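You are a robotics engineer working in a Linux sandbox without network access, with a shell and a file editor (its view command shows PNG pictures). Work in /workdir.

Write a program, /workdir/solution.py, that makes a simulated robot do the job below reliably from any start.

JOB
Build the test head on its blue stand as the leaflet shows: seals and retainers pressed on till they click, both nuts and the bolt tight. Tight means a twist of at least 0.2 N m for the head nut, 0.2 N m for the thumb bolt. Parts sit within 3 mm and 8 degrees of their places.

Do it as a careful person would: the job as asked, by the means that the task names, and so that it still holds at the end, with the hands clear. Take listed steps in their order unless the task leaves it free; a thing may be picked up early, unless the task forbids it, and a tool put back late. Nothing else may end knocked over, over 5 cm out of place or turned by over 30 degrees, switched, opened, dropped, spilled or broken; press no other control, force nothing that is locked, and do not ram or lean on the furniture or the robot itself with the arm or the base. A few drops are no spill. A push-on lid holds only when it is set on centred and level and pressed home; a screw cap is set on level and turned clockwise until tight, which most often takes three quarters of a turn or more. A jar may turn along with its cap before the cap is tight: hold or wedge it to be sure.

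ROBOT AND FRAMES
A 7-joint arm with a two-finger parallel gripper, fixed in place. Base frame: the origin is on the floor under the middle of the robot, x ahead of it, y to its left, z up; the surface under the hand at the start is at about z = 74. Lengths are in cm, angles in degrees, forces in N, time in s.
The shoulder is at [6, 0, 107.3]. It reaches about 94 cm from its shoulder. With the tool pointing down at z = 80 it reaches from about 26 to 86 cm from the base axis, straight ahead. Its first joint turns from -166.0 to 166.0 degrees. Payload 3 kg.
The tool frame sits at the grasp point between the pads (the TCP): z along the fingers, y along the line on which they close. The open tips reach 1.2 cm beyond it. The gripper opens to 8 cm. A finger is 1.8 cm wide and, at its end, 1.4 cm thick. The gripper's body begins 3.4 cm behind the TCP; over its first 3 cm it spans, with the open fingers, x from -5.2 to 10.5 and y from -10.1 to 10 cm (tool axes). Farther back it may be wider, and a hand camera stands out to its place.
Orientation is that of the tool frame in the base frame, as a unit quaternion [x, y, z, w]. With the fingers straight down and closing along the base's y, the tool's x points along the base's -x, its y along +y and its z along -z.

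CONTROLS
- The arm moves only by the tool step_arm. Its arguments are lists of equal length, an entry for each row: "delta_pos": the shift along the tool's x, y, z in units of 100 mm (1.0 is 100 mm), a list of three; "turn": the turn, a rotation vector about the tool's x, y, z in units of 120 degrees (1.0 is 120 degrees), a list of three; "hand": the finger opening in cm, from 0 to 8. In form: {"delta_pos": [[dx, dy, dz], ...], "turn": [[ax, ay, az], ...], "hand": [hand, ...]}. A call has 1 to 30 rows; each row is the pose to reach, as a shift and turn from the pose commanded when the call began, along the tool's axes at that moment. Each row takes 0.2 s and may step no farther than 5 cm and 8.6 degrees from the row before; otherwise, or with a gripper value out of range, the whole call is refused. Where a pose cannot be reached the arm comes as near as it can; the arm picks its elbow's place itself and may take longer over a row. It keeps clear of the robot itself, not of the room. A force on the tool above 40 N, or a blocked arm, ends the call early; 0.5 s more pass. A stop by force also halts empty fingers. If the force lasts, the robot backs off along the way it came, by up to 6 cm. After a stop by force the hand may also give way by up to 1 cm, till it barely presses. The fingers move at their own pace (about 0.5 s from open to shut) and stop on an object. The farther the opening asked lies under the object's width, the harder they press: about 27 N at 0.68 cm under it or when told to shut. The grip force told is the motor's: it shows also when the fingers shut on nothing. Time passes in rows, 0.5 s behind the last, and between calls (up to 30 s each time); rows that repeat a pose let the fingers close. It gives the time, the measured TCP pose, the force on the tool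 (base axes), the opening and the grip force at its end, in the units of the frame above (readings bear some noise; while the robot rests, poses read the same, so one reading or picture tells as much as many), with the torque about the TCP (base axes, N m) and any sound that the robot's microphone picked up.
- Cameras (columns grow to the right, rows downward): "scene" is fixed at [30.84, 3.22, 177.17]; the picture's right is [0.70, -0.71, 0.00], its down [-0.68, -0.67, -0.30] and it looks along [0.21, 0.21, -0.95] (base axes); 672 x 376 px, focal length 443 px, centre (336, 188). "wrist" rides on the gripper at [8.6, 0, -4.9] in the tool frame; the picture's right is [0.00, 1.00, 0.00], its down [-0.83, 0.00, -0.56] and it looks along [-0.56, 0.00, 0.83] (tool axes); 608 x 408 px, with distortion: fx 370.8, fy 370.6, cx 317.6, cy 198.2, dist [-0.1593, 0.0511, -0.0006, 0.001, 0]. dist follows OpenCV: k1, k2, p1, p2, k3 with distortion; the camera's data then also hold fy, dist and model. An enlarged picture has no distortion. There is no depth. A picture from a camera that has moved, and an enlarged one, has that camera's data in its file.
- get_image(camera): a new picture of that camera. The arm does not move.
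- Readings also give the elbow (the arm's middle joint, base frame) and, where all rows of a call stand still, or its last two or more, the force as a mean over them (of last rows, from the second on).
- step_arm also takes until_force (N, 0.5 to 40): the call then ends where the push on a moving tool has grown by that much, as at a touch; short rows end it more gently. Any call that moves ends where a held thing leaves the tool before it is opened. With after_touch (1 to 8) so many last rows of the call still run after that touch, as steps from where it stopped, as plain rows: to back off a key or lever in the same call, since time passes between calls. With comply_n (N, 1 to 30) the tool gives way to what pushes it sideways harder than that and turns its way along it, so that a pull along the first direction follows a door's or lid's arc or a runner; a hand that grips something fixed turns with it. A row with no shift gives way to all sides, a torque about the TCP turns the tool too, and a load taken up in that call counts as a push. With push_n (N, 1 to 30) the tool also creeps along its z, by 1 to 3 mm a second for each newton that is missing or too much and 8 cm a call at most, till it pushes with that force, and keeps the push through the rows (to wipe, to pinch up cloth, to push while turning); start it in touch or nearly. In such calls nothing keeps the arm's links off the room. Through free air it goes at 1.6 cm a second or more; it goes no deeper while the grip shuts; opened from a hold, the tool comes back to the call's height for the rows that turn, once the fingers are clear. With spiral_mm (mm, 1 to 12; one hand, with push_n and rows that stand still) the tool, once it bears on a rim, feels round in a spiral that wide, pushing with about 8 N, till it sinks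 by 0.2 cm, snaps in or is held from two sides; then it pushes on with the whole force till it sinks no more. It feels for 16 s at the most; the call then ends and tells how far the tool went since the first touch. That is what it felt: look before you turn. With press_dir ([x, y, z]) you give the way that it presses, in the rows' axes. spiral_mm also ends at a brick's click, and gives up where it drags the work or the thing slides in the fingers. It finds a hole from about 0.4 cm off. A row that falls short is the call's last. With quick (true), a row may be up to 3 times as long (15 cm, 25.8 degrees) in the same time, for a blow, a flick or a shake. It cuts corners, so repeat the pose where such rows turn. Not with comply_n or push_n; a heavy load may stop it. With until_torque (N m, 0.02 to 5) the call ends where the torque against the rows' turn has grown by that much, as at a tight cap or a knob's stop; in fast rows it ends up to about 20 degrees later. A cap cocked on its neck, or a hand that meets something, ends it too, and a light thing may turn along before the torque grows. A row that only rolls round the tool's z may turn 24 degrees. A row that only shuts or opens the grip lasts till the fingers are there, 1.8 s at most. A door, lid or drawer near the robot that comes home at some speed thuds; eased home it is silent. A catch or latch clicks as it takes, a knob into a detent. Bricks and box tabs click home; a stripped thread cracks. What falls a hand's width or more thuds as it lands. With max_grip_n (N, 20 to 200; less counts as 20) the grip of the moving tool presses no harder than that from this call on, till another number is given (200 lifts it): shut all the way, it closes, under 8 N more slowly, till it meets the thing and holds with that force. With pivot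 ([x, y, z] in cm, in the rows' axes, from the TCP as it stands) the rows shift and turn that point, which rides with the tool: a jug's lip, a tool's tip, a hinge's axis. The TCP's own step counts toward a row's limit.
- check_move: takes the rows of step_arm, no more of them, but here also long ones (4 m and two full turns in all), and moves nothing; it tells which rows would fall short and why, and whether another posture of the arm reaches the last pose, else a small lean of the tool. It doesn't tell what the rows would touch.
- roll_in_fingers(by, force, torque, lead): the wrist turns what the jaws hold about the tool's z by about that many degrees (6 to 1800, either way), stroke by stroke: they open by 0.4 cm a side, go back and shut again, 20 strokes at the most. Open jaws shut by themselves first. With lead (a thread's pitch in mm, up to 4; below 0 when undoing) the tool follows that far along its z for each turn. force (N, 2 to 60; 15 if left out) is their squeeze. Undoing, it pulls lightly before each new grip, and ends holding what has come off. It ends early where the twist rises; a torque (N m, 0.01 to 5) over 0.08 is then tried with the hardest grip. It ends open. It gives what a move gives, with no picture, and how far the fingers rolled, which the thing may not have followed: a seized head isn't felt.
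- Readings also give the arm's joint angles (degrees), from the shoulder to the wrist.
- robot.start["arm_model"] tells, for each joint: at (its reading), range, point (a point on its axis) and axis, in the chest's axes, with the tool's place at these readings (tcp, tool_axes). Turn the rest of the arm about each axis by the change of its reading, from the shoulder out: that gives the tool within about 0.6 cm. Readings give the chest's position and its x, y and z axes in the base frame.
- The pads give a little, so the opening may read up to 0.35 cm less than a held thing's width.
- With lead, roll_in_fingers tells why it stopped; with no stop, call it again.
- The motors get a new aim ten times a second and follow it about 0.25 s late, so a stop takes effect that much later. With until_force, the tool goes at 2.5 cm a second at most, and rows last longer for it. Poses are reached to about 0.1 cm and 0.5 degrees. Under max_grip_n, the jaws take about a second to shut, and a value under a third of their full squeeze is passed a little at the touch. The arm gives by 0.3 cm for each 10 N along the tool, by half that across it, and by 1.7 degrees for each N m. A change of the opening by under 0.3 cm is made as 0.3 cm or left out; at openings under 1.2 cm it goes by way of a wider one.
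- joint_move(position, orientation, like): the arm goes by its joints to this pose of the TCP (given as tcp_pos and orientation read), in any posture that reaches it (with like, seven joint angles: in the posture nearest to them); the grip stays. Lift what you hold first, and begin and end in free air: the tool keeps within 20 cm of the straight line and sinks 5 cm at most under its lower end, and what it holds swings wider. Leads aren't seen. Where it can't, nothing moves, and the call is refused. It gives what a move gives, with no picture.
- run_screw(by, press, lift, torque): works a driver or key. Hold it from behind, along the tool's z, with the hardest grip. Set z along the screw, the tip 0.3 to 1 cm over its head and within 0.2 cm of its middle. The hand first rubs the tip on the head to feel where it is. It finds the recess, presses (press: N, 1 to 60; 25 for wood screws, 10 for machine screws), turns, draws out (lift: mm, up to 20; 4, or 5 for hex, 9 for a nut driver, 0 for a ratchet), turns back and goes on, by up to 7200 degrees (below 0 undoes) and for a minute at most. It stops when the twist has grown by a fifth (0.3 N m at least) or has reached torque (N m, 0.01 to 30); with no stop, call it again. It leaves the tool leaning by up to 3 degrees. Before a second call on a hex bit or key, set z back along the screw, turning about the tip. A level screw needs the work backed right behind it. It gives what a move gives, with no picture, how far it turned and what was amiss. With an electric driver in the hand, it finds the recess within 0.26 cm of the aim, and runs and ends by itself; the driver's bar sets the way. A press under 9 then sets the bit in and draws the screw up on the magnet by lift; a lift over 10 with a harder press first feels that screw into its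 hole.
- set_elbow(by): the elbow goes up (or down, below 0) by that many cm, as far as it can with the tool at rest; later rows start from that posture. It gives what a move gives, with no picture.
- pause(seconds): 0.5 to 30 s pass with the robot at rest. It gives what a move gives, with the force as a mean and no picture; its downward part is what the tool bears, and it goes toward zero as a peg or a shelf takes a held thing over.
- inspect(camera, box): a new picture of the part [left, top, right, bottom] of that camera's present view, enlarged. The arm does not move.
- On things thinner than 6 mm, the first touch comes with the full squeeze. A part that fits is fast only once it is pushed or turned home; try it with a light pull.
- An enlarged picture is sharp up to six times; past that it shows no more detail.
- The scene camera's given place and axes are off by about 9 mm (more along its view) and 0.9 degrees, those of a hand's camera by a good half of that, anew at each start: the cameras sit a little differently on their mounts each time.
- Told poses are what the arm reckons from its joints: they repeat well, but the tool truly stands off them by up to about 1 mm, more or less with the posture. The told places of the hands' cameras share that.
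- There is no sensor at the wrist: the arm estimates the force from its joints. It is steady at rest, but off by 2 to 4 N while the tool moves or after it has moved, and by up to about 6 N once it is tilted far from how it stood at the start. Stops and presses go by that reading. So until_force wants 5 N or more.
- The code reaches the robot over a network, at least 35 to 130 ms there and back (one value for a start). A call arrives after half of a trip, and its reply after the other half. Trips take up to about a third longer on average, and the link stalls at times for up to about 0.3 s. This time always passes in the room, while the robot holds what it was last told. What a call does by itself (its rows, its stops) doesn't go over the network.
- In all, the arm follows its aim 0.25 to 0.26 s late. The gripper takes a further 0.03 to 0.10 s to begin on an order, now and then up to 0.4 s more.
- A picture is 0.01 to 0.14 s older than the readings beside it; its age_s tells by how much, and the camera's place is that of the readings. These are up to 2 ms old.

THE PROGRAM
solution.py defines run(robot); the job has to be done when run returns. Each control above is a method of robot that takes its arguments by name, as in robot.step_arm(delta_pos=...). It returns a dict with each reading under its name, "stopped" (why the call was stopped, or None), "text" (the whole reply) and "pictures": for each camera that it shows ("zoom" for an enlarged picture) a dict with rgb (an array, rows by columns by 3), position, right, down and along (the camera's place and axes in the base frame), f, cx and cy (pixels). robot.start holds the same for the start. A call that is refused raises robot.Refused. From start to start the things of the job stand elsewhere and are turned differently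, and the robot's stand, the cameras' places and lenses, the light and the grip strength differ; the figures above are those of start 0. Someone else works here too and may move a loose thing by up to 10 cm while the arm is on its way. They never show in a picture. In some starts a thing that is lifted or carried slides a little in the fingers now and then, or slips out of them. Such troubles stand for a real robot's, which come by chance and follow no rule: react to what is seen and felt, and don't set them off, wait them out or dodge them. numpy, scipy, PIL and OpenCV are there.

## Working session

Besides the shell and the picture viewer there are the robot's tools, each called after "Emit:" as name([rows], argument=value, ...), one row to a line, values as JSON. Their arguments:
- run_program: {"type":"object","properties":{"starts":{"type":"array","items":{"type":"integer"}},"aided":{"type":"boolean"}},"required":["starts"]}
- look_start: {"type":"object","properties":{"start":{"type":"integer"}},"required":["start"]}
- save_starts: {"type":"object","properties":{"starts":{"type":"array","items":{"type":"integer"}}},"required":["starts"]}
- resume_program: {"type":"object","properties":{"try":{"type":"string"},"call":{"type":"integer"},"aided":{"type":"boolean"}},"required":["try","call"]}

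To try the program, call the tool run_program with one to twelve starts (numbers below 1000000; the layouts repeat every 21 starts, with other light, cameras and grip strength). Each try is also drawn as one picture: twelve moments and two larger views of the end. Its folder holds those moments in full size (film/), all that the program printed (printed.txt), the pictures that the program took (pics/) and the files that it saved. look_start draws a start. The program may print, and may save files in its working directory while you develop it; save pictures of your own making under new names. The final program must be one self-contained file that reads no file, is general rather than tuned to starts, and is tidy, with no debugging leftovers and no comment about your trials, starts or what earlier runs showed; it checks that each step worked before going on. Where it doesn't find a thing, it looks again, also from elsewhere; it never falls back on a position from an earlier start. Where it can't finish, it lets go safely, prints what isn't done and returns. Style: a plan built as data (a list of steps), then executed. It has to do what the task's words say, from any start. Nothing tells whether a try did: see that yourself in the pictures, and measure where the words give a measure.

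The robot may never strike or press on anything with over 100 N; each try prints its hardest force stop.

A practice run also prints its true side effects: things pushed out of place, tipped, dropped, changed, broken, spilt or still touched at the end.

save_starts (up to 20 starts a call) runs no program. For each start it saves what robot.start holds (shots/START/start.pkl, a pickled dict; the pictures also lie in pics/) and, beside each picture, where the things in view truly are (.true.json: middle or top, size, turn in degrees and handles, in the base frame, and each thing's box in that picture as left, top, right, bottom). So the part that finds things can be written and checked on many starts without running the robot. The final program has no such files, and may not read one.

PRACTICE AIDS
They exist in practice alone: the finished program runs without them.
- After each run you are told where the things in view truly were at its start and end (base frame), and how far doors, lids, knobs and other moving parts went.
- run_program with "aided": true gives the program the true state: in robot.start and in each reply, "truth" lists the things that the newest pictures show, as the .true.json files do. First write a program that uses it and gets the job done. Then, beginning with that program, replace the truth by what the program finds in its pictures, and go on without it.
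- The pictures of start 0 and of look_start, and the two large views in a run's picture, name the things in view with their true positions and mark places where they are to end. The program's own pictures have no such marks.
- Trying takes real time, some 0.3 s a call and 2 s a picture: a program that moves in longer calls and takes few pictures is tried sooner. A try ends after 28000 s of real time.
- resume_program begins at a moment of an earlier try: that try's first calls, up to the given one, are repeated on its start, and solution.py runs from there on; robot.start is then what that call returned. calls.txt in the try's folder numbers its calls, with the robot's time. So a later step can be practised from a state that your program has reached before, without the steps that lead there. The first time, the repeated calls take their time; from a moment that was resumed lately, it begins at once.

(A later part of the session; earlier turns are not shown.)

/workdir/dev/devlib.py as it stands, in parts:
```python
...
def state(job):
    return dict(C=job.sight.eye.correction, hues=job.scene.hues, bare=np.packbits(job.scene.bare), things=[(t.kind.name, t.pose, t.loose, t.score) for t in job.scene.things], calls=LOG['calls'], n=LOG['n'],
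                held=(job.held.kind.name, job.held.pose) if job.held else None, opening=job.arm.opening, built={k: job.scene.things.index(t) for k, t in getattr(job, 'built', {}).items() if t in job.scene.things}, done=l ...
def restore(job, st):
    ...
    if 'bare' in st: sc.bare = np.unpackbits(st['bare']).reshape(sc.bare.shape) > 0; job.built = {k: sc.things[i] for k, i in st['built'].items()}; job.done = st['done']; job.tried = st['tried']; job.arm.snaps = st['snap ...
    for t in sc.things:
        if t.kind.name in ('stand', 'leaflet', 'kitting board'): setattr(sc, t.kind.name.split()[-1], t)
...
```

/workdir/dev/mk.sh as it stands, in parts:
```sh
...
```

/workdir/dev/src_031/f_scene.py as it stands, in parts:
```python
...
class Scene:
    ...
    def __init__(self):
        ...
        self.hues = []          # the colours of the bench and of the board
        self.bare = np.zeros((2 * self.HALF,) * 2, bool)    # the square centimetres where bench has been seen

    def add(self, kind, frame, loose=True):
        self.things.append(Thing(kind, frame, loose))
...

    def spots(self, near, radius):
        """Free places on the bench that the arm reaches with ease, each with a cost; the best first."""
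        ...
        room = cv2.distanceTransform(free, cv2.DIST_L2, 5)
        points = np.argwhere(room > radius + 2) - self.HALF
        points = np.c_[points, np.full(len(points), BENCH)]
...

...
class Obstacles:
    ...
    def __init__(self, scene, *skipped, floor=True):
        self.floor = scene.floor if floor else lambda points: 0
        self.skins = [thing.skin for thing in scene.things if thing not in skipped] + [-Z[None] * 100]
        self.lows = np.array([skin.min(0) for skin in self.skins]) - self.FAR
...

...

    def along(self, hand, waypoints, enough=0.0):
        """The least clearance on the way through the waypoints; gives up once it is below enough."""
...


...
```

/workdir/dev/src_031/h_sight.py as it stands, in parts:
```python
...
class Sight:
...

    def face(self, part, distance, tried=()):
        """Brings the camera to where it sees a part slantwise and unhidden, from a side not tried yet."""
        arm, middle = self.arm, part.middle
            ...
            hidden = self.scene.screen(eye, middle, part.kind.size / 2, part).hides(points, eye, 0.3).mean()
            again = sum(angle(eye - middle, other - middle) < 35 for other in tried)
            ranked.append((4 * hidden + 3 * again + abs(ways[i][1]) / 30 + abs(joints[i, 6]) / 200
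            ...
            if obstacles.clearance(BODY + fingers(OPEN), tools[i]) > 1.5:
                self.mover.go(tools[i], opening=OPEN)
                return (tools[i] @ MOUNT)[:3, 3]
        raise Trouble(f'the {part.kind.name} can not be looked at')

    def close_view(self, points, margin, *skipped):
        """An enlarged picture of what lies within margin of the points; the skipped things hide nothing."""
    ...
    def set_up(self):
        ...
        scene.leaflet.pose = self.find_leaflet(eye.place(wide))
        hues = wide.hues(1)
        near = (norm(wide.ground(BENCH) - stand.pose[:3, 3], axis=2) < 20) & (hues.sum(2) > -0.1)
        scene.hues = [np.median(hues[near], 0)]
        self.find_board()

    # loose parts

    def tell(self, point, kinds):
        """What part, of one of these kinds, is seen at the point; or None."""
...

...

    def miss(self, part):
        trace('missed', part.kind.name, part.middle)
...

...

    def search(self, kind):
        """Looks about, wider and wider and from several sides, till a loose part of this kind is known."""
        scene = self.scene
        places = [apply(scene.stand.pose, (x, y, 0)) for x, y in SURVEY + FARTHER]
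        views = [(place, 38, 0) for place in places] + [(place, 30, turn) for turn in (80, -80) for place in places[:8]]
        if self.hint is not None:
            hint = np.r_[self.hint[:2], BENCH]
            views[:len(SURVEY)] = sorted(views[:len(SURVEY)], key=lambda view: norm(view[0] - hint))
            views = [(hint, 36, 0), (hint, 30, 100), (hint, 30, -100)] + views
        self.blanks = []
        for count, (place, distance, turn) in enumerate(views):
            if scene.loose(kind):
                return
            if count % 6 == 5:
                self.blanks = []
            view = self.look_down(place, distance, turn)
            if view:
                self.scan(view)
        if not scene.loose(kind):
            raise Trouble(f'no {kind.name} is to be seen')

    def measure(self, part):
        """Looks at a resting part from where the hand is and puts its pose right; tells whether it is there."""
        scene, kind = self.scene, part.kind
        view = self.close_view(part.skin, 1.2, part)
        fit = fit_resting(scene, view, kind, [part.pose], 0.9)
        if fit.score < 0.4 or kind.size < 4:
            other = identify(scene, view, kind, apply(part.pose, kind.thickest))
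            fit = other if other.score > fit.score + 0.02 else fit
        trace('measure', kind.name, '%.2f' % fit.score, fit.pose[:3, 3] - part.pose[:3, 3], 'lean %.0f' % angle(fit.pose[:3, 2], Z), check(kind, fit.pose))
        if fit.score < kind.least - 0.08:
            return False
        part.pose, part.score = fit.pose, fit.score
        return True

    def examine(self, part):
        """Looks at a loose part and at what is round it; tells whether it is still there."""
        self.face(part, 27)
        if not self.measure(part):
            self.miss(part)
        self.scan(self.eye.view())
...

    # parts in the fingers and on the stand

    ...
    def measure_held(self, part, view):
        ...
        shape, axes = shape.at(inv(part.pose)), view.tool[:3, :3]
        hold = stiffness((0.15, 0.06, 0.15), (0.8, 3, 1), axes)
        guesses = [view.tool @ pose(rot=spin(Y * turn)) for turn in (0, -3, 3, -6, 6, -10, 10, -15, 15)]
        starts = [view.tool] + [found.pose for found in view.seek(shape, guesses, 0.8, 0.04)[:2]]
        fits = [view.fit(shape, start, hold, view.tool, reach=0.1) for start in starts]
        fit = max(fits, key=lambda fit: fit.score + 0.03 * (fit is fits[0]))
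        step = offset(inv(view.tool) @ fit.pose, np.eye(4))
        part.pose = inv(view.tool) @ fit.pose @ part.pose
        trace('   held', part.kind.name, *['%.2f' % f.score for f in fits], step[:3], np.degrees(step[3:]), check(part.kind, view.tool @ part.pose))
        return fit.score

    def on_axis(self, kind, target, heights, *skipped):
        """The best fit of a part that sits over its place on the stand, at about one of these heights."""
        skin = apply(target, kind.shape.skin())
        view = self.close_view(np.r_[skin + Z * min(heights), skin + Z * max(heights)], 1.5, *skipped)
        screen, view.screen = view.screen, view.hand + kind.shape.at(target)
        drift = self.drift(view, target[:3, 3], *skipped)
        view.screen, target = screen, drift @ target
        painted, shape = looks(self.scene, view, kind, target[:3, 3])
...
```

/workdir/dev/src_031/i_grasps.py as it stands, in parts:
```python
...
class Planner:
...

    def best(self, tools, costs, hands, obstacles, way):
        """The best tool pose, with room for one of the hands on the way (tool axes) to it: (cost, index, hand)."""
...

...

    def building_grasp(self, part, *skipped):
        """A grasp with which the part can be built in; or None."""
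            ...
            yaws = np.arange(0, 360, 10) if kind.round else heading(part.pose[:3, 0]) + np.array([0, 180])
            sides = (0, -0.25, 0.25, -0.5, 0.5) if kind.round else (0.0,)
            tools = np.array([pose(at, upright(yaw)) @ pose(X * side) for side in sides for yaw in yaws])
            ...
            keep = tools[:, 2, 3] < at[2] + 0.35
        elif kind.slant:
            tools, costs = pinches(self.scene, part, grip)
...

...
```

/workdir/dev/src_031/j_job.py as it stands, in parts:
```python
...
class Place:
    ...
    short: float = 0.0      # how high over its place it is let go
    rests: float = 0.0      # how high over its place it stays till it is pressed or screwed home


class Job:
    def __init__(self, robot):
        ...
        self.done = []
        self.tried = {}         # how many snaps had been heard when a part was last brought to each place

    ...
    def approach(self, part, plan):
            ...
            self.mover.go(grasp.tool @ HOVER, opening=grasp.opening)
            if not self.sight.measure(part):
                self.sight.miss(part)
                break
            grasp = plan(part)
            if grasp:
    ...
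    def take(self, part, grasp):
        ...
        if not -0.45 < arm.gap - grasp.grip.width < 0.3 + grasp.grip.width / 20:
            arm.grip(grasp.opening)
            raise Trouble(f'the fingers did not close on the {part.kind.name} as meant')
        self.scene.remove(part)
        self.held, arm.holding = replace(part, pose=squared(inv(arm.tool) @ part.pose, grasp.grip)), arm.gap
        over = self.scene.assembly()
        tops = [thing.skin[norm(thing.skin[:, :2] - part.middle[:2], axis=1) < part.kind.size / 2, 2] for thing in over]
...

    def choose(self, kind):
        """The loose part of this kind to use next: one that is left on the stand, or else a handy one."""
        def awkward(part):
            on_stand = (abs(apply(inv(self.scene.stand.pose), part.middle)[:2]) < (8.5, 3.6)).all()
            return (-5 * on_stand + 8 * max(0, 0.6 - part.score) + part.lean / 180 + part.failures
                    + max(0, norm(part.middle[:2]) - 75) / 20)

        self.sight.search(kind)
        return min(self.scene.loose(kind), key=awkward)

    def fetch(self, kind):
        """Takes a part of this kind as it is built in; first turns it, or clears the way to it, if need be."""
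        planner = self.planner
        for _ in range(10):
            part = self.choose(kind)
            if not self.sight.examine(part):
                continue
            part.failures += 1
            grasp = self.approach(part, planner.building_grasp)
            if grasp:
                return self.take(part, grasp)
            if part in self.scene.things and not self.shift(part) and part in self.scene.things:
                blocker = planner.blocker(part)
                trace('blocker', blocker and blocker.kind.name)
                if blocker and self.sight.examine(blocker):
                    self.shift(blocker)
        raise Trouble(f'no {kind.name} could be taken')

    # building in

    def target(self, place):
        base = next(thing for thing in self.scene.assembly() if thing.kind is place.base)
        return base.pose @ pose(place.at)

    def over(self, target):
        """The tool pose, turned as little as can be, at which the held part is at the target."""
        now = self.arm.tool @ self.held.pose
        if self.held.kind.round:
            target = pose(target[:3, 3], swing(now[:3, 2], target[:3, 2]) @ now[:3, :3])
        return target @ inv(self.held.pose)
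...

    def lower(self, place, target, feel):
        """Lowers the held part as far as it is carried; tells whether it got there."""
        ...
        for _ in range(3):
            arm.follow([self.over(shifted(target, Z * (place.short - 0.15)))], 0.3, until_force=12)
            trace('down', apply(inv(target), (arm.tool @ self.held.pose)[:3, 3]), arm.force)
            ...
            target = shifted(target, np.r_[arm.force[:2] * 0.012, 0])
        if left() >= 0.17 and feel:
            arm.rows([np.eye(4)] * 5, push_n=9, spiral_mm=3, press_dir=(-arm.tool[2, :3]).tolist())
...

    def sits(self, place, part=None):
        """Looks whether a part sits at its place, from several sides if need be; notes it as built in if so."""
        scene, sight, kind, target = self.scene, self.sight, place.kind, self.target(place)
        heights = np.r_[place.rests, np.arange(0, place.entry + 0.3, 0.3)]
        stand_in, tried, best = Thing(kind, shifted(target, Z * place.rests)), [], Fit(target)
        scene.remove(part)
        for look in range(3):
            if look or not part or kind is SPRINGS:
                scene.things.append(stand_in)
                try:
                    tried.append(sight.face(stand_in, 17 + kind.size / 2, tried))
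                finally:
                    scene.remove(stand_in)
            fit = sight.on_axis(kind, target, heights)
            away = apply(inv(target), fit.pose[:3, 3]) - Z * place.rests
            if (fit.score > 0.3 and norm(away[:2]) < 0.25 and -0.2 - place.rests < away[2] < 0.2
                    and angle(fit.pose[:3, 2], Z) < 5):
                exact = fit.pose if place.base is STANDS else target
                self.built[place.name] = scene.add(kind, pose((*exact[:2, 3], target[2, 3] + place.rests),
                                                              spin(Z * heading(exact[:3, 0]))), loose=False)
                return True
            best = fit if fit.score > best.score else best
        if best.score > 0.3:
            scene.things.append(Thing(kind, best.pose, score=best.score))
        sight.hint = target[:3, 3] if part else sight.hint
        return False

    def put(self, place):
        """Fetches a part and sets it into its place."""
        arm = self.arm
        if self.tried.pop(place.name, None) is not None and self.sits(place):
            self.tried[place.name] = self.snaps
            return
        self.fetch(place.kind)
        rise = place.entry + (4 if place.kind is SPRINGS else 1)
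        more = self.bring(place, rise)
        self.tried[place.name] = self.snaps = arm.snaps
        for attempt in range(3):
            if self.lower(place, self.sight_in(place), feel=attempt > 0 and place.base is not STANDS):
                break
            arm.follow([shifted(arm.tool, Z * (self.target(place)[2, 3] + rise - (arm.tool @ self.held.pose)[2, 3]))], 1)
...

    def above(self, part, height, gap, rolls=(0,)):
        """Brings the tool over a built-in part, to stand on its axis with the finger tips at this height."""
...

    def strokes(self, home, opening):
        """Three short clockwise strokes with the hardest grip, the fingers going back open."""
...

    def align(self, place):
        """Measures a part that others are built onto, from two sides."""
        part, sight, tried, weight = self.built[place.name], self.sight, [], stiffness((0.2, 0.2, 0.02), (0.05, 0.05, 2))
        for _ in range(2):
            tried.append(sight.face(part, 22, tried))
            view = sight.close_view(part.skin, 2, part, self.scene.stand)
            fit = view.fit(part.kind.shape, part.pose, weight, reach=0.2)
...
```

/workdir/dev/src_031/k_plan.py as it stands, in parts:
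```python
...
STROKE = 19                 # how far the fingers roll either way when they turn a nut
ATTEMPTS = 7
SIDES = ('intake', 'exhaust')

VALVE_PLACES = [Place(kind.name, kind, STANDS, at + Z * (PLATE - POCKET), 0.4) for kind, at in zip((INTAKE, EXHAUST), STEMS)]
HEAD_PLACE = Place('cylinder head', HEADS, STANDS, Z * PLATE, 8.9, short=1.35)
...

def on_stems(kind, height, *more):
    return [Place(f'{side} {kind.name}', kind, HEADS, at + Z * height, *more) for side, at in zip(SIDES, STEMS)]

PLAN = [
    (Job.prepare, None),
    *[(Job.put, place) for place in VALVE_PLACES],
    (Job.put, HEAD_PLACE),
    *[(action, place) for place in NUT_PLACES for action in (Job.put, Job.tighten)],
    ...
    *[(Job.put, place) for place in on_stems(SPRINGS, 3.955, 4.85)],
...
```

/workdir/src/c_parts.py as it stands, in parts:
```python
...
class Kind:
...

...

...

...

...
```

View /tmp/sheet.png

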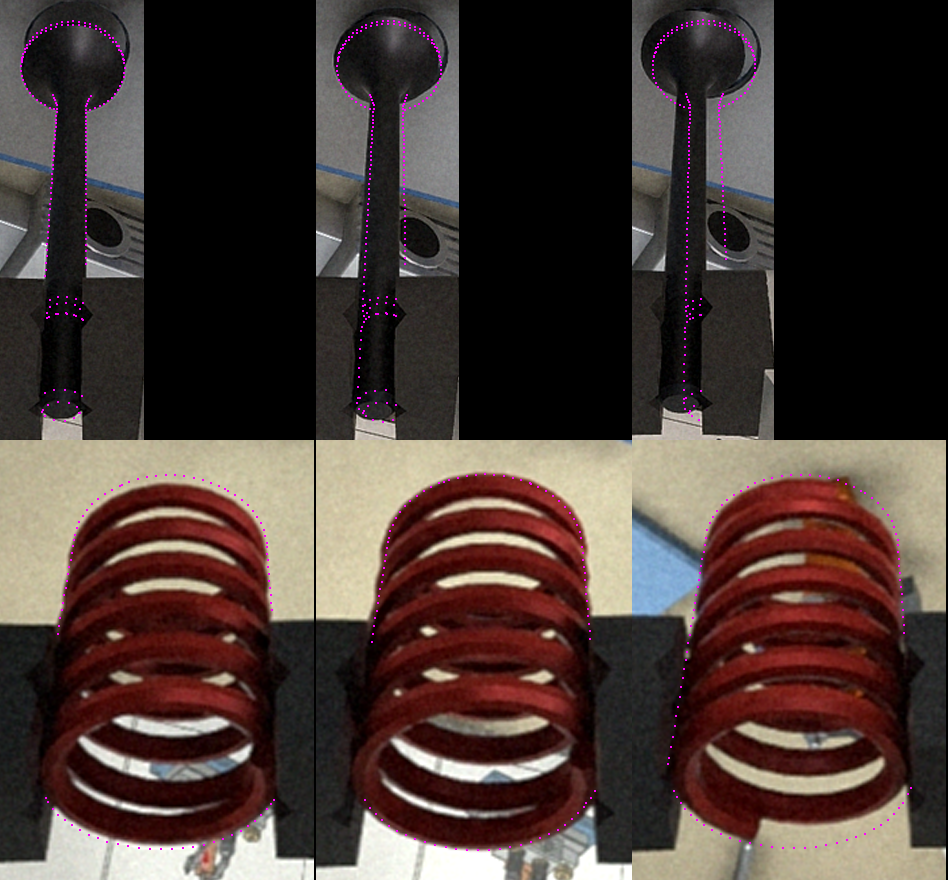

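```bash
cd /workdir; cat > dev/ed.py <<'E'
def sub(f,a,b):
    f='/workdir/src/'+[n for n in __import__('os').listdir('/workdir/src') if n.startswith(f+'_') and (f!='h' or 'sight' in n)][0] if len(f)==1 else '/workdir/src/'+f
    s=open(f).read(); assert s.count(a)==1,(f,a[:60],s.count(a)); open(f,'w').write(s.replace(a,b))
def cut(f,a,b,new):
    f='/workdir/src/'+[n for n in __import__('os').listdir('/workdir/src') if n.startswith(f+'_') and (f!='h' or 'sight' in n)][0] if len(f)==1 else '/workdir/src/'+f
    s=open(f).read(); assert s.count(a)==1,(f,a[:60],s.count(a)); i=s.index(a); j=s.index(b,i+1) if b else len(s); open(f,'w').write(s[:i]+new+s[j:])
E
python3 - <<'E'
exec(open('/workdir/dev/ed.py').read())
P='h_parts_finding.py'
# --- resting fits
sub(P,"moves = np.outer(np.arange(-1.0, 1.0, 0.02), way / -way[2])","moves = np.outer(np.arange(-1.4, 1.4, 0.025), way / -way[2])")
cut(P,"    best = Fit(guesses[0])\n","        rough =","""    best, axes = Fit(guesses[0]), []
    for found in painted.seek(shape, guesses, radius, grain, level=True):
        if len(axes) == tries or any(angle(found.pose[:3, 0], axis) < 100 / kind.size for axis in axes):
            continue
        axes.append(found.pose[:3, 0])
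        level = abs(found.pose[2, 2]) > 0.9998
        hold = stiffness((1, 1, 0.03), (0.2, 0.2, 10)) if level else stiffness((1, 1, 0.05 * kind.size), 12)
""")
sub(P,"angle(found.pose[:3, 0], axis) < 100 / kind.size","angle(found.pose[:3, 0], axis) < min(40, 100 / kind.size)")
sub(P,"radius, 1 + (len(guesses) > 1))","radius, 4 if lean == 90 and kind.size < 3 else 2)")
sub(P,"leans","leans") if 0 else None
# --- parts
sub('c',"    failures: int = 0       # how often the hand has gone for it\n","    failures: int = 0       # how often the hand has gone for it\n    eyes: list = field(default_factory=list)    # from where it has been examined\n")
sub('c',"""    @property
    def lean(self):""","""    @property
    def merit(self):
        \"\"\"Its score for comparing it with other kinds; a long part is not easily mistaken.\"\"\"
        return self.score + 0.1 * (self.kind.size > 4)

    @property
    def lean(self):""")
# --- scene
sub('f',"where bench has been seen\n","where bench has been seen\n        self.footings = []      # points at which things have been seen to stand\n")
sub('f','''    def spots(self, near, radius):''','''    def solid(self):
        """The square centimetres that must be bench, as they lie between things that stood on it."""
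        rim = cv2.convexHull(np.array(self.cells(np.array(self.footings))[::-1], np.int32).T.copy())
        return cv2.fillConvexPoly(np.zeros(self.bare.shape, np.uint8), rim, 1)

    def spots(self, near, radius):''')
sub('f',"points = np.argwhere(room > radius + 2) - self.HALF","points = np.argwhere((room > radius + 2) & (cv2.erode(self.solid(), disc(radius / 2)) > 0)) - self.HALF")
cut('f',"        self.skins = [thing.skin","    def along(",'''        found = [(thing.skin, (0.1, 0.55) if thing.loose else (0.4, 0.4) if thing is scene.leaflet else (0, 0))
                 for thing in scene.things if thing not in skipped]
        if scene.board in scene.things:
            found.append((apply(scene.board.pose, BOARD_PEGS.skin()), (0.12, 0.12)))
        self.skins, self.margins = zip(*found, (-Z[None] * 100, (0, 0)))    # margins: for the fingers, for the body
        self.lows = np.array([skin.min(0) for skin in self.skins]) - self.FAR - 1
        self.highs = np.array([skin.max(0) for skin in self.skins]) + self.FAR + 1

    def clearance(self, hand, tool):
        """The least distance of a shape of hulls, riding on the tool, from anything; FAR at most."""
        placed = hand.at(tool).solids
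        corners = [apply(frame, solid.corners) for solid, frame in placed]
        every = np.concatenate(corners)
        least = min(self.FAR, (every[:, 2] - self.floor(every)).min())
        for (solid, frame), box in zip(placed, corners):
            low, high, body = box.min(0), box.max(0), int(solid.corners[:, 2].max() < -3)
            for index in np.flatnonzero(((high > self.lows) & (low < self.highs)).all(1)):
                skin, margin = self.skins[index], self.margins[index][body]
                reach = max(least, 0) + margin
                near = skin[((skin > low - reach) & (skin < high + reach)).all(1)]
                if len(near):
                    least = min(least, solid.distances(apply(inv(frame), near)).min() - margin)
        return least

''')
# --- planner
cut('i',"    def best(self","    def building_grasp",'''    def best(self, tools, costs, hands, obstacles, way, shut=None):
        """The best tool pose with room for one of the hands on the way (tool axes) to it, and for the
        shut hand to rise from it: (cost, index of the pose, index of the hand)."""
        tools, best = np.asarray(tools), (np.inf, None, None)
        costs = np.broadcast_to(costs, len(tools))
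        order = np.argsort(costs)
        for batch in np.array_split(order, len(order) // 150 + 1):
            if not len(batch) or costs[batch[0]] > best[0]:
                break
            totals = costs[batch] + self.strain(tools[batch]) + 0.2 * self.strain(tools[batch] @ way)
            for total, i in sorted(zip(totals, batch)):
                for k, hand in enumerate(hands):
                    if total + 0.5 * k < best[0]:
                        free = obstacles.along(hand, [tools[i], tools[i] @ way], 0.05)
                        if shut and free >= 0.05:
                            free = min(free, obstacles.along(shut, [tools[i], shifted(tools[i], Z * 3)], 0.05))
                        if free >= 0.05:
                            best = min(best, (total + 0.5 * k + 4 * max(0, 0.45 - free), i, k))
        return best

    def grasp(self, grip, tools, costs, *skipped):
        openings = (grip.width + 1.0, grip.width + 0.5)
        *hands, shut = [BODY + fingers(gap) for gap in (*openings, grip.width - 0.15)]
        cost, i, k = self.best(tools, costs, hands, Obstacles(self.scene, *skipped), HOVER, shut)
        return (cost, i, None) if i is None else (cost, i, Grasp(tools[i], grip, openings[k]))

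''')
cut('i',"            sides = (0, -0.25","        elif kind.slant",'''            sides = (0, -0.25, 0.25, -0.5, 0.5) if kind.round else (0,)
            lifts = (0, 0.2) if grip.b[2] > kind.tips + 0.45 else (0,)
            moves = [(side, 0, -lift) for side in sides for lift in lifts]
            tools = np.array([pose(at, upright(yaw)) @ pose(move) for move in moves for yaw in yaws])
            tools, costs = raised(self.scene, tools, grip.width + 1), np.repeat(np.abs(moves)[:, 0] * 2.0, len(yaws))
            costs += 8 * np.maximum(0, tools[:, 2, 3] - at[2] - 0.08)
            keep = tools[:, 2, 3] < at[2] + 0.35
''')
# --- sight
sub('h',"""                self.mover.go(tools[i], opening=OPEN)
                return (tools[i] @ MOUNT)[:3, 3]
        raise Trouble(f'the {part.kind.name} can not be looked at')
""","""                self.mover.go(tools[i], opening=OPEN)
                part.eyes.append((tools[i] @ MOUNT)[:3, 3])
                return True
        return False
""")
sub('h',"def face(self, part, distance, tried=()):","def face(self, part, distance):")
sub('h','from a side not tried yet."""','from a new side; tells if it could."""')
sub('h',"for other in tried)","for other in part.eyes[-3:])")
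sub('h',"""        hues = wide.hues(1)
        near = (norm(wide.ground(BENCH) - stand.pose[:3, 3], axis=2) < 20) & (hues.sum(2) > -0.1)
        scene.hues = [np.median(hues[near], 0)]
        self.find_board()
""","""        hues, covered = wide.hues(2), grown(wide.silhouette(stand.shape + scene.leaflet.shape + wide.hand), 8)
        near = (norm(wide.ground(BENCH) - stand.pose[:3, 3], axis=2) < 20) & ~covered & (hues.sum(2) > -0.1)
        scene.hues = [np.median(hues[near], 0)]
        self.find_board()
        scene.footings = [point for thing in scene.things for point in thing.skin[::5] if point[2] < BENCH + 1]
""")
cut('h',"    def tell(self","    def miss(self",'''    def tell(self, point, kinds, *skipped):
        """What part, of one of these kinds, is seen at the point; or None."""
        found, views = [], {}
        for kind in kinds:
            if sum(thing.kind is kind for thing in self.scene.assembly()) == kind.count:
                continue
            margin = 2.6 if kind.size < 4 else 10.5
            if margin not in views:
                views[margin] = self.close_view(point[None], margin, *skipped)
            fit = identify(self.scene, views[margin], kind, point)
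            found.append(Thing(kind, fit.pose, score=fit.score))
            if fit.score > 0.7:
                break
        if found: trace('   tell', point[:2], *['%s %.2f/%.0f' % (p.kind.name.split()[-1], p.score, p.lean) for p in found])
        return max([part for part in found if part.score > part.kind.least], key=lambda part: part.merit, default=None)

    def bench_in(self, view, seen, covered):
        """Which pixels of a whole picture look at the bench, or at things on it; notes where it is bare."""
        scene, ground = self.scene, view.ground(BENCH)
        known = (scene.solid() | scene.bare)[scene.cells(ground.reshape(-1, 3))].reshape(covered.shape) > 0
        steps = norm(cv2.morphologyEx(cv2.GaussianBlur(view.tone, (0, 0), 1.2), cv2.MORPH_GRADIENT, disc(2)), axis=2)
        count, labels = cv2.connectedComponents((~grown(~seen['bench'] | covered | (steps > 0.13), 2)).astype(np.uint8))
        bench = (np.bincount(labels[known & (labels > 0)], minlength=count) > 200)[labels]
        near = (norm(ground[..., :2], axis=2) < 105) & (norm(ground - view.eye, axis=2) < 70)
        scene.bare[scene.cells(ground[bench & near])] = True
        inside = np.zeros(covered.shape, np.uint8)
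        if (bench | known).any():
            cv2.fillConvexPoly(inside, cv2.convexHull(cv2.findNonZero((bench | known).astype(np.uint8))), 1)
        return near & grown(inside, 2)

    def scan(self, view):
        """Drops the parts that a whole picture shows to be gone, and adds those that are new."""
        scene, middle = self.scene, view.on_level(view.centre, BENCH)
        seen, edge = layers(scene, view, middle), 0.35 / view.pixel_size(middle)
        masks = {thing: view.silhouette(BOARD_PEGS.at(thing.pose) if thing is scene.board else thing.shape)
                 for thing in scene.things}
        hand = view.silhouette(view.hand)
        for part in scene.loose():
            own = masks[part] & ~np.any([mask for thing, mask in masks.items() if thing is not part] + [hand], axis=0)
            if (view.holds(view.project(part.skin)).all() and own.sum() > 0.7 * masks[part].sum()
                    and seen['part'][own].mean() < 0.15):
                self.miss(part)
        covered = grown(hand, 3 * edge) | grown(masks[scene.leaflet], 2.5 * edge)
        inside = self.bench_in(view, seen, covered | masks[scene.stand]) & ~covered
        for colour, area, kinds in SEARCHES:
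            unknown = inside & seen[colour]
            for thing in scene.things:
                if colour == 'grey' or not thing.kind.decks or thing is scene.board:
                    unknown &= ~grown(masks[thing], edge)
            for point in patches(view, unknown, area)[:8]:
                point, pixel = scene.meeting(view.eye, point), view.project(point).round().astype(int)
                if not unknown[pixel[1], pixel[0]] and any(masks[p][pixel[1], pixel[0]] for p in scene.loose()):
                    continue
                if any(tried is kinds and norm(point - blank) < 1 for blank, tried in self.blanks):
                    continue
                part = self.tell(point, kinds)
                if part and self.admit(part):
                    masks[part] = view.silhouette(part.shape)
                    unknown &= ~grown(masks[part], edge)
                else:
                    self.blanks.append((point, kinds))

    def admit(self, part):
        """Takes a newly seen part into the scene, in the stead of what was thought to be there."""
        scene, kind = self.scene, part.kind
        if any(thing.kind is kind and norm(thing.middle - part.middle) < 1.5 for thing in scene.assembly()):
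            return False
        for other in scene.loose():
            if norm(other.middle - part.middle) < (max(1, 0.6 * kind.size) if other.kind is kind else 1):
                scene.remove(other)
        scene.things.append(part)
        spare = max(0, sum(thing.kind is kind for thing in scene.things) - kind.count)
        for other in sorted(scene.loose(kind), key=lambda other: other.score)[:spare]:
            if other.merit < 0.5:
                scene.remove(other)
        if part.merit > 0.6:
            scene.footings.append(part.middle)
        return part in scene.things

''')
cut('h',"    def search(self","    # parts in the fingers",'''    def search(self, kind):
        """Looks about, wider and wider and from several sides, till a promising part of this kind is known."""
        scene = self.scene
        places = [apply(scene.stand.pose, (x, y, 0)) for x, y in SURVEY + FARTHER]
        views = [(place, 38, 0) for place in places] + [(place, 30, turn) for turn in (80, -80) for place in places[:8]]
        if self.hint is not None:
            hint = np.r_[self.hint[:2], BENCH]
            views[:len(SURVEY)] = sorted(views[:len(SURVEY)], key=lambda view: norm(view[0] - hint))
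            views = [(hint, 36, 0), (hint, 30, 100), (hint, 30, -100)] + views
        for count, (place, distance, turn) in enumerate(views):
            if any(part.failures < 4 for part in scene.loose(kind)):
                return
            if count % 5 == 0:
                self.blanks = []
            view = self.look_down(place, distance, turn)
            if view:
                self.scan(view)
        if not scene.loose(kind):
            raise Trouble(f'no {kind.name} is to be seen')
        for part in scene.loose(kind):
            part.failures = 0

    def measure(self, part, least):
        """Looks at a resting part from where the hand is and puts its pose right; drops it if it is gone."""
        scene, kind = self.scene, part.kind
        view = self.close_view(part.skin, 1.2, part)
        fit = fit_resting(scene, view, kind, [part.pose], 0.9)
        if fit.score < (0.75 if kind.size < 4 else 0.4):
            other = identify(scene, view, kind, apply(part.pose, kind.thickest))
            near = norm(apply(other.pose, kind.middle) - part.middle) < kind.size
            fit = other if near and other.score > fit.score + 0.02 else fit
        trace('measure', kind.name, '%.2f' % fit.score, fit.pose[:3, 3] - part.pose[:3, 3], 'lean %.0f' % angle(fit.pose[:3, 2], Z), check(kind, fit.pose))
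        if fit.score < least:
            self.miss(part)
        else:
            part.pose, part.score = fit.pose, fit.score
        return fit.score >= least

    def follow_board(self, view):
        """Puts the board's place right, if this picture shows that it has been pushed."""
        board = self.scene.board
        if view.holds(view.project(board.skin)).mean() > 0.5:
            starts = (board.pose, view.seek(BOARD, [board.pose], 3, 0.15, level=True)[0].pose)
            kept, moved = (view.fit(BOARD, start, stiffness(more, more), reach=0.3) for start, more in zip(starts, (0.002, 1)))
            trace('   board %.2f %.2f' % (kept.score, moved.score), offset(moved.pose, board.pose)[:3])
            if moved.score > max(0.45, kept.score + 0.15):
                board.pose = standing(moved.pose[:3, 3], heading(moved.pose[:3, 0]))

    def examine(self, part):
        """Looks at a loose part and at what is round it; tells whether it is there, and of the kind thought."""
        if not self.face(part, 27):
            self.miss(part)
            return False
        view = self.eye.view()
        self.follow_board(view)
        if self.measure(part, part.kind.least - 0.03) and part.score < 0.55:
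            rivals = next(kinds for _, _, kinds in SEARCHES if part.kind in kinds)
            other = self.tell(apply(part.pose, part.kind.thickest), [k for k in rivals if k is not part.kind], part)
            if other and other.merit > part.merit + 0.03:
                self.miss(part)
                self.admit(other)
        self.scan(view)
        return part in self.scene.things

''')
cut('h',"        hold = stiffness((0.15, 0.06, 0.15)","    def on_axis",'''        hold = stiffness((0.15, 0.06, 0.15), (0.8, 3, 1), axes)
        depth = np.r_[unit(view.tool @ part.pose @ np.r_[part.kind.middle, 1] - view.frame[:, 3])[:3], 0, 0, 0]
        guesses = [view.tool @ pose(rot=spin(Y * turn)) for turn in (0, -3, 3, -6, 6, -10, 10, -15, 15)]
        starts = [view.tool] + [found.pose for found in view.seek(shape, guesses, 0.8, 0.04)[:2]]
        fits = [view.fit(shape, start, hold + np.outer(depth, depth) / 0.02 ** 2, view.tool, reach=0.1) for start in starts]
        fit = max(fits, key=lambda fit: fit.score + 0.03 * (fit is fits[0]))
        slid = norm(fit.pose[:3, 3] - view.tool[:3, 3])
        if slid > (0.35 if part.kind is SPRINGS else 0.15):
            fit = view.fit(shape, fit.pose, hold, view.tool, reach=0.1)
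        elif part.kind is SPRINGS and angle(fit.pose[:3, 2], axes[:, 2]) < 5:
            fit.pose = view.tool    # the ends of its coil are too uneven to tell so small a move
        step = offset(inv(view.tool) @ fit.pose, np.eye(4))
        part.pose = inv(view.tool) @ fit.pose @ part.pose
        trace('   held', part.kind.name, *['%.2f' % f.score for f in fits], 'slid %.2f' % slid, step[:3], np.degrees(step[3:]), check(part.kind, view.tool @ part.pose))
        return fit.score

''')
sub('h',"depth = np.r_[unit(view.tool @ part.pose @ np.r_[part.kind.middle, 1] - view.frame[:, 3])[:3], 0, 0, 0]","depth = np.r_[unit(apply(expected, part.kind.middle) - view.eye), 0, 0, 0]")
# --- job
sub('j',"""            if not self.sight.measure(part):
                self.sight.miss(part)
                break
""","""            if not self.sight.measure(part, part.kind.least - 0.08):
                break
""")
sub('j',"""            arm.grip(grasp.opening)
            raise""","""            if arm.gap < 0.2:
                self.sight.miss(part)
            arm.grip(grasp.opening)
            raise""")
cut('j',"    def choose(self","    # building in",'''    def choose(self, kind):
        """The loose part of this kind to use next: one that is left on the stand, or else a handy one."""
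        def awkward(part):
            on_stand = (abs(apply(inv(self.scene.stand.pose), part.middle)[:2]) < (8.5, 3.6)).all()
            return (-2 * on_stand + 12 * max(0, 0.55 - part.score) + part.lean / 180 + part.failures
                    + max(0, norm(part.middle[:2]) - 75) / 20)

        self.sight.search(kind)
        return min(self.scene.loose(kind), key=awkward)

    def fetch(self, kind):
        """Takes a part of this kind as it is built in; first turns it, or clears the way to it, if need be."""
        planner = self.planner
        for _ in range(10):
            part = self.choose(kind)
            if not self.sight.examine(part):
                continue
            part.failures += 1
            grasp = self.approach(part, planner.building_grasp)
            if grasp:
                return self.take(part, grasp)
            if part in self.scene.things and not self.shift(part) and part in self.scene.things:
                blocker = planner.blocker(part)
                trace('blocker', blocker and blocker.kind.name)
                if blocker and self.sight.examine(blocker):
                    self.shift(blocker)
        raise Trouble(f'no {kind.name} could be taken')

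    def secure(self, _):
        """Lays the bolt on a free place of the bench if it lies on an edge, from where it could roll away."""
        part = self.choose(BOLTS)
        if not self.sight.examine(part):
            raise Trouble('the thumb bolt is not where it was seen')
        under = self.scene.floor(around(apply(part.pose, [Z * 0, BOLTS.thickest]), 1.5))
        trace('secure', part.lean, under - BENCH)
        if np.ptp(under) > 0.1:
            self.shift(part)

''')
sub('j',"        self.held, arm.holding = replace(part, pose=squared(inv(arm.tool) @ part.pose, grasp.grip)), arm.gap\n",
        "        self.held = Thing(part.kind, squared(inv(arm.tool) @ part.pose, grasp.grip), score=part.score)\n        arm.holding = arm.gap\n")
sub('j',"        self.tried = {}         # how many snaps had been heard when a part was last brought to each place","        self.tried = {}         # how many snaps had been heard when a part was last taken for each place")
cut('j',"    def sits(self","    def above(",'''    def sits(self, place, part=None):
        """Looks whether a part sits at its place, from several sides if need be; notes it as built in if so."""
        scene, sight, kind, target = self.scene, self.sight, place.kind, self.target(place)
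        heights = np.r_[place.rests, np.arange(0, place.entry + 0.3, 0.3)]
        stand_in, best = Thing(kind, shifted(target, Z * place.rests)), Fit(target)
        leeway, most_lean = (0.4, 3.5) if kind.shank else (0.2, 5)
        scene.remove(part)
        for look in range(3):
            if look or not part or kind is SPRINGS:
                scene.things.append(stand_in)
                try:
                    sight.face(stand_in, 17 + kind.size / 2)
                finally:
                    scene.remove(stand_in)
            fit = sight.on_axis(kind, target, heights)
            away = apply(inv(target), fit.pose[:3, 3]) - Z * place.rests
            if (fit.score > 0.3 and norm(away[:2]) < 0.25 and -leeway - place.rests < away[2] < leeway
                    and angle(fit.pose[:3, 2], Z) < most_lean):
                exact = fit.pose if place.base is STANDS else target
                self.built[place.name] = scene.add(kind, pose((*exact[:2, 3], target[2, 3] + place.rests),
                                                              spin(Z * heading(exact[:3, 0]))), loose=False)
                return True
            best = fit if fit.score > best.score else best
        if best.score > 0.3:
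            scene.things.append(Thing(kind, best.pose, score=best.score))
        sight.hint = target[:3, 3] if part else sight.hint
        return False

    def put(self, place):
        """Fetches a part and sets it into its place."""
        arm = self.arm
        if place.name in self.tried and self.sits(place):
            return
        self.tried.pop(place.name, None)
        self.fetch(place.kind)
        self.tried[place.name] = arm.snaps
        rise = place.entry + place.apart
        more = self.bring(place, rise)
        for _ in range(3):
            if self.lower(place, self.sight_in(place)):
                break
            arm.follow([shifted(arm.tool, Z * (self.target(place)[2, 3] + rise - (arm.tool @ self.held.pose)[2, 3]))], 1)
        else:
            raise Trouble(f'the {place.kind.name} does not go down')
        part = self.let_go(arm.gap + more)
        arm.follow([arm.tool @ pose(-Z * 1.5), arm.tool @ pose(-Z * 4)], 1)
        if not self.sits(place, part):
            raise Trouble(f'the {place.kind.name} does not sit in its place')

''')
sub('j',"def lower(self, place, target, feel):","def lower(self, place, target):")
sub('j',"0.3, until_force=12)","0.3, until_force=10)")
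sub('j',"if left() >= 0.17 and feel:","if left() >= 0.17 and place.kind.size < 4:")
sub('j',"till it is pressed or screwed home\n","till it is pressed or screwed home\n    apart: float = 1.0      # how high over its entry it is measured, so that it stands out from what is behind it\n")
cut('j',"    def strokes(self","    def align(",'''    def strokes(self, opening):
        """Three short clockwise strokes with the hardest grip; the fingers go back open before each."""
        stroke = ((-1, opening), (-2, opening), (-2, opening), (-2, 0), (-2, 0), (-1, 0), (0, 0), (0, 0),
                  (0, opening), (0, opening)) * 3
        reply = self.arm.rows([pose(rot=spin(Z * STROKE * roll)) for roll, _ in stroke], [gap for _, gap in stroke])
        if reply['stopped']:
            raise Trouble(f'the turning was stopped ({reply["stopped"]})')

    def twist(self, opening):
        """One slow stroke; gives the twist (N m) that the part bears at its end."""
        arm, end = self.arm, self.arm.tool
        arm.follow([end @ pose(rot=spin(-Z * 2 * STROKE))])
        arm.rows([pose(rot=spin(Z * 4))] * 3)
        idle = arm.moment[2]
        arm.grip(0)
        arm.rows([pose(rot=spin(Z * roll)) for roll in np.r_[np.linspace(3, 2 * STROKE - 4, 8), [2 * STROKE - 4] * 3]])
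        twist = arm.moment[2] - idle
        trace('twist %.2f' % twist, idle, arm.gap, arm.force)
        arm.grip(opening)
        return twist

    def tighten(self, place):
        """Screws a part down till it is at its place and bears a hard twist."""
        arm, part, kind, target = self.arm, self.built[place.name], place.kind, self.target(place)
        opening, tips = kind.grips[0].width + 0.45, kind.grips[0].a[2] + (0.3 if kind is NUTS else 0)
        tool = self.above(part, tips, opening, (-STROKE, STROKE))
        arm.grip(opening)
        axis, heights = tool[:2, 3], []
        for _ in range(14):
            home = pose((*axis, part.pose[2, 3] + tips + TIP), tool[:3, :3] @ spin(Z * STROKE))
            if arm.follow([home], 0.6, until_force=12)['stopped'] and arm.tool[2, 3] > home[2, 3] + 0.3:
                raise Trouble(f'the fingers do not get round the {kind.name}')
            for _ in range(int(np.clip(heights[-1] / 0.05, 1, 5)) if heights else 0):
                self.strokes(opening)
            part.pose[2, 3] = self.sight.height(part, axis, tips - 1.5)
            heights.append(part.pose[2, 3] - target[2, 3])
            trace('screw %.3f' % heights[-1], arm.force, check(kind, part.pose))
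            if len(heights) > 1 and heights[-1] < 0.25 and heights[-2] - heights[-1] < 0.1 and self.twist(opening) > TIGHT:
                break
        else:
            raise Trouble(f'the {kind.name} does not get tight')
        self.strokes(opening)
        arm.follow([shifted(arm.tool, Z * 4)], 1.5)
        part.pose = target

''')
sub('j',"""        part, sight, tried, weight = self.built[place.name], self.sight, [], stiffness(""","""        part, sight, weight = self.built[place.name], self.sight, stiffness(""")
sub('j',"            tried.append(sight.face(part, 22, tried))\n","            sight.face(part, 22)\n")
sub('h',"    def on_axis(",'''    def height(self, part, axis, above):
        """How high the foot is of a part that stands on this axis, by its portion above that height."""
        shape = part.kind.shape
        view = self.close_view(apply(part.pose, shape.skin()[shape.skin()[:, 2] > above]), 0.6, part)
        guess = pose((*axis, part.pose[2, 3]), part.pose[:3, :3])
        found = view.seek(shape, [shifted(guess, -Z * drop) for drop in (0, 0.15, 0.3)], 0.15, 0.03)[0].pose
        fit = view.fit(shape, found, stiffness((0.005, 0.005, 0.3), 0.1), guess, reach=0.08)
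        trace('   height %.2f' % fit.score)
        return fit.pose[2, 3]

    def on_axis(''')
sub('k',"ATTEMPTS = 7\n","TIGHT = 0.28                # the twist, in N m, that a nut or the bolt has to bear\nATTEMPTS = 7\n")
sub('k',"at + Z * (PLATE - POCKET), 0.4) for kind, at in zip((INTAKE, EXHAUST), STEMS)]","at + Z * (PLATE - POCKET), 0.4, apart=5)\n                for kind, at in zip((INTAKE, EXHAUST), STEMS)]")
sub('k',"def on_stems(kind, height, *more):\n    return [Place(f'{side} {kind.name}', kind, HEADS, at + Z * height, *more)","def on_stems(kind, height, *more, **named):\n    return [Place(f'{side} {kind.name}', kind, HEADS, at + Z * height, *more, **named)")
sub('k',"on_stems(SPRINGS, 3.955, 4.85)","on_stems(SPRINGS, 3.955, 4.85, apart=4)")
sub('k',"    (Job.prepare, None),\n","    (Job.prepare, None),\n    (Job.secure, None),\n")
E
sed -i "s/bare=np.packbits(job.scene.bare),/bare=np.packbits(job.scene.bare), foot=list(job.scene.footings),/; s/^    for t in sc.things:$/    sc.footings = st.get('foot') or [p for t in sc.things if not t.loose for p in t.skin[::5] if p[2] < BENCH + 1]\n    for t in sc.things:/" dev/devlib.py; dev/mk.sh; cat > /tmp/a.py <<'E'
exec(open('/workdir/dev/data.py').read())
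ims=[]
def one(f,hues=None):
    v,sc,d=opened(f); sc.bare[:]=False
    if hues: sc.hues[0]=np.array(hues)
    s=Sight.__new__(Sight); s.scene=sc
    sc.footings+= [t.middle for t in sc.loose() if t.merit>.6]
    L=layers(sc,v,v.on_level(v.centre,BENCH)); edge=4
    cov=grown(v.silhouette(v.hand),3*edge)|grown(v.silhouette(sc.leaflet.shape),2.5*edge)
    ins=s.bench_in(v,L,cov|v.silhouette(sc.stand.shape))
    im=(np.clip(v.rgb*1.6,0,255)).astype(np.uint8); g=L['grey']&ins&~cov; im[g]=im[g]//2+np.array([120,0,0],np.uint8); im[~ins]//=3
    ims.append(im)
for n in (34,58,76,211,222,242): one(glob.glob(f'runs/031_start9/{n:03d}_*.png')[0],(.075,.16))
for r,k in (('030_start26',0),('030_start37',1),('030_start25',4)): one(sorted(glob.glob(f'runs/{r}/*_wide.png'))[k])
sheet(ims,'/tmp/sheet.png',3,.7)
E
python3 /tmp/a.py
```

```text
(no output)
```

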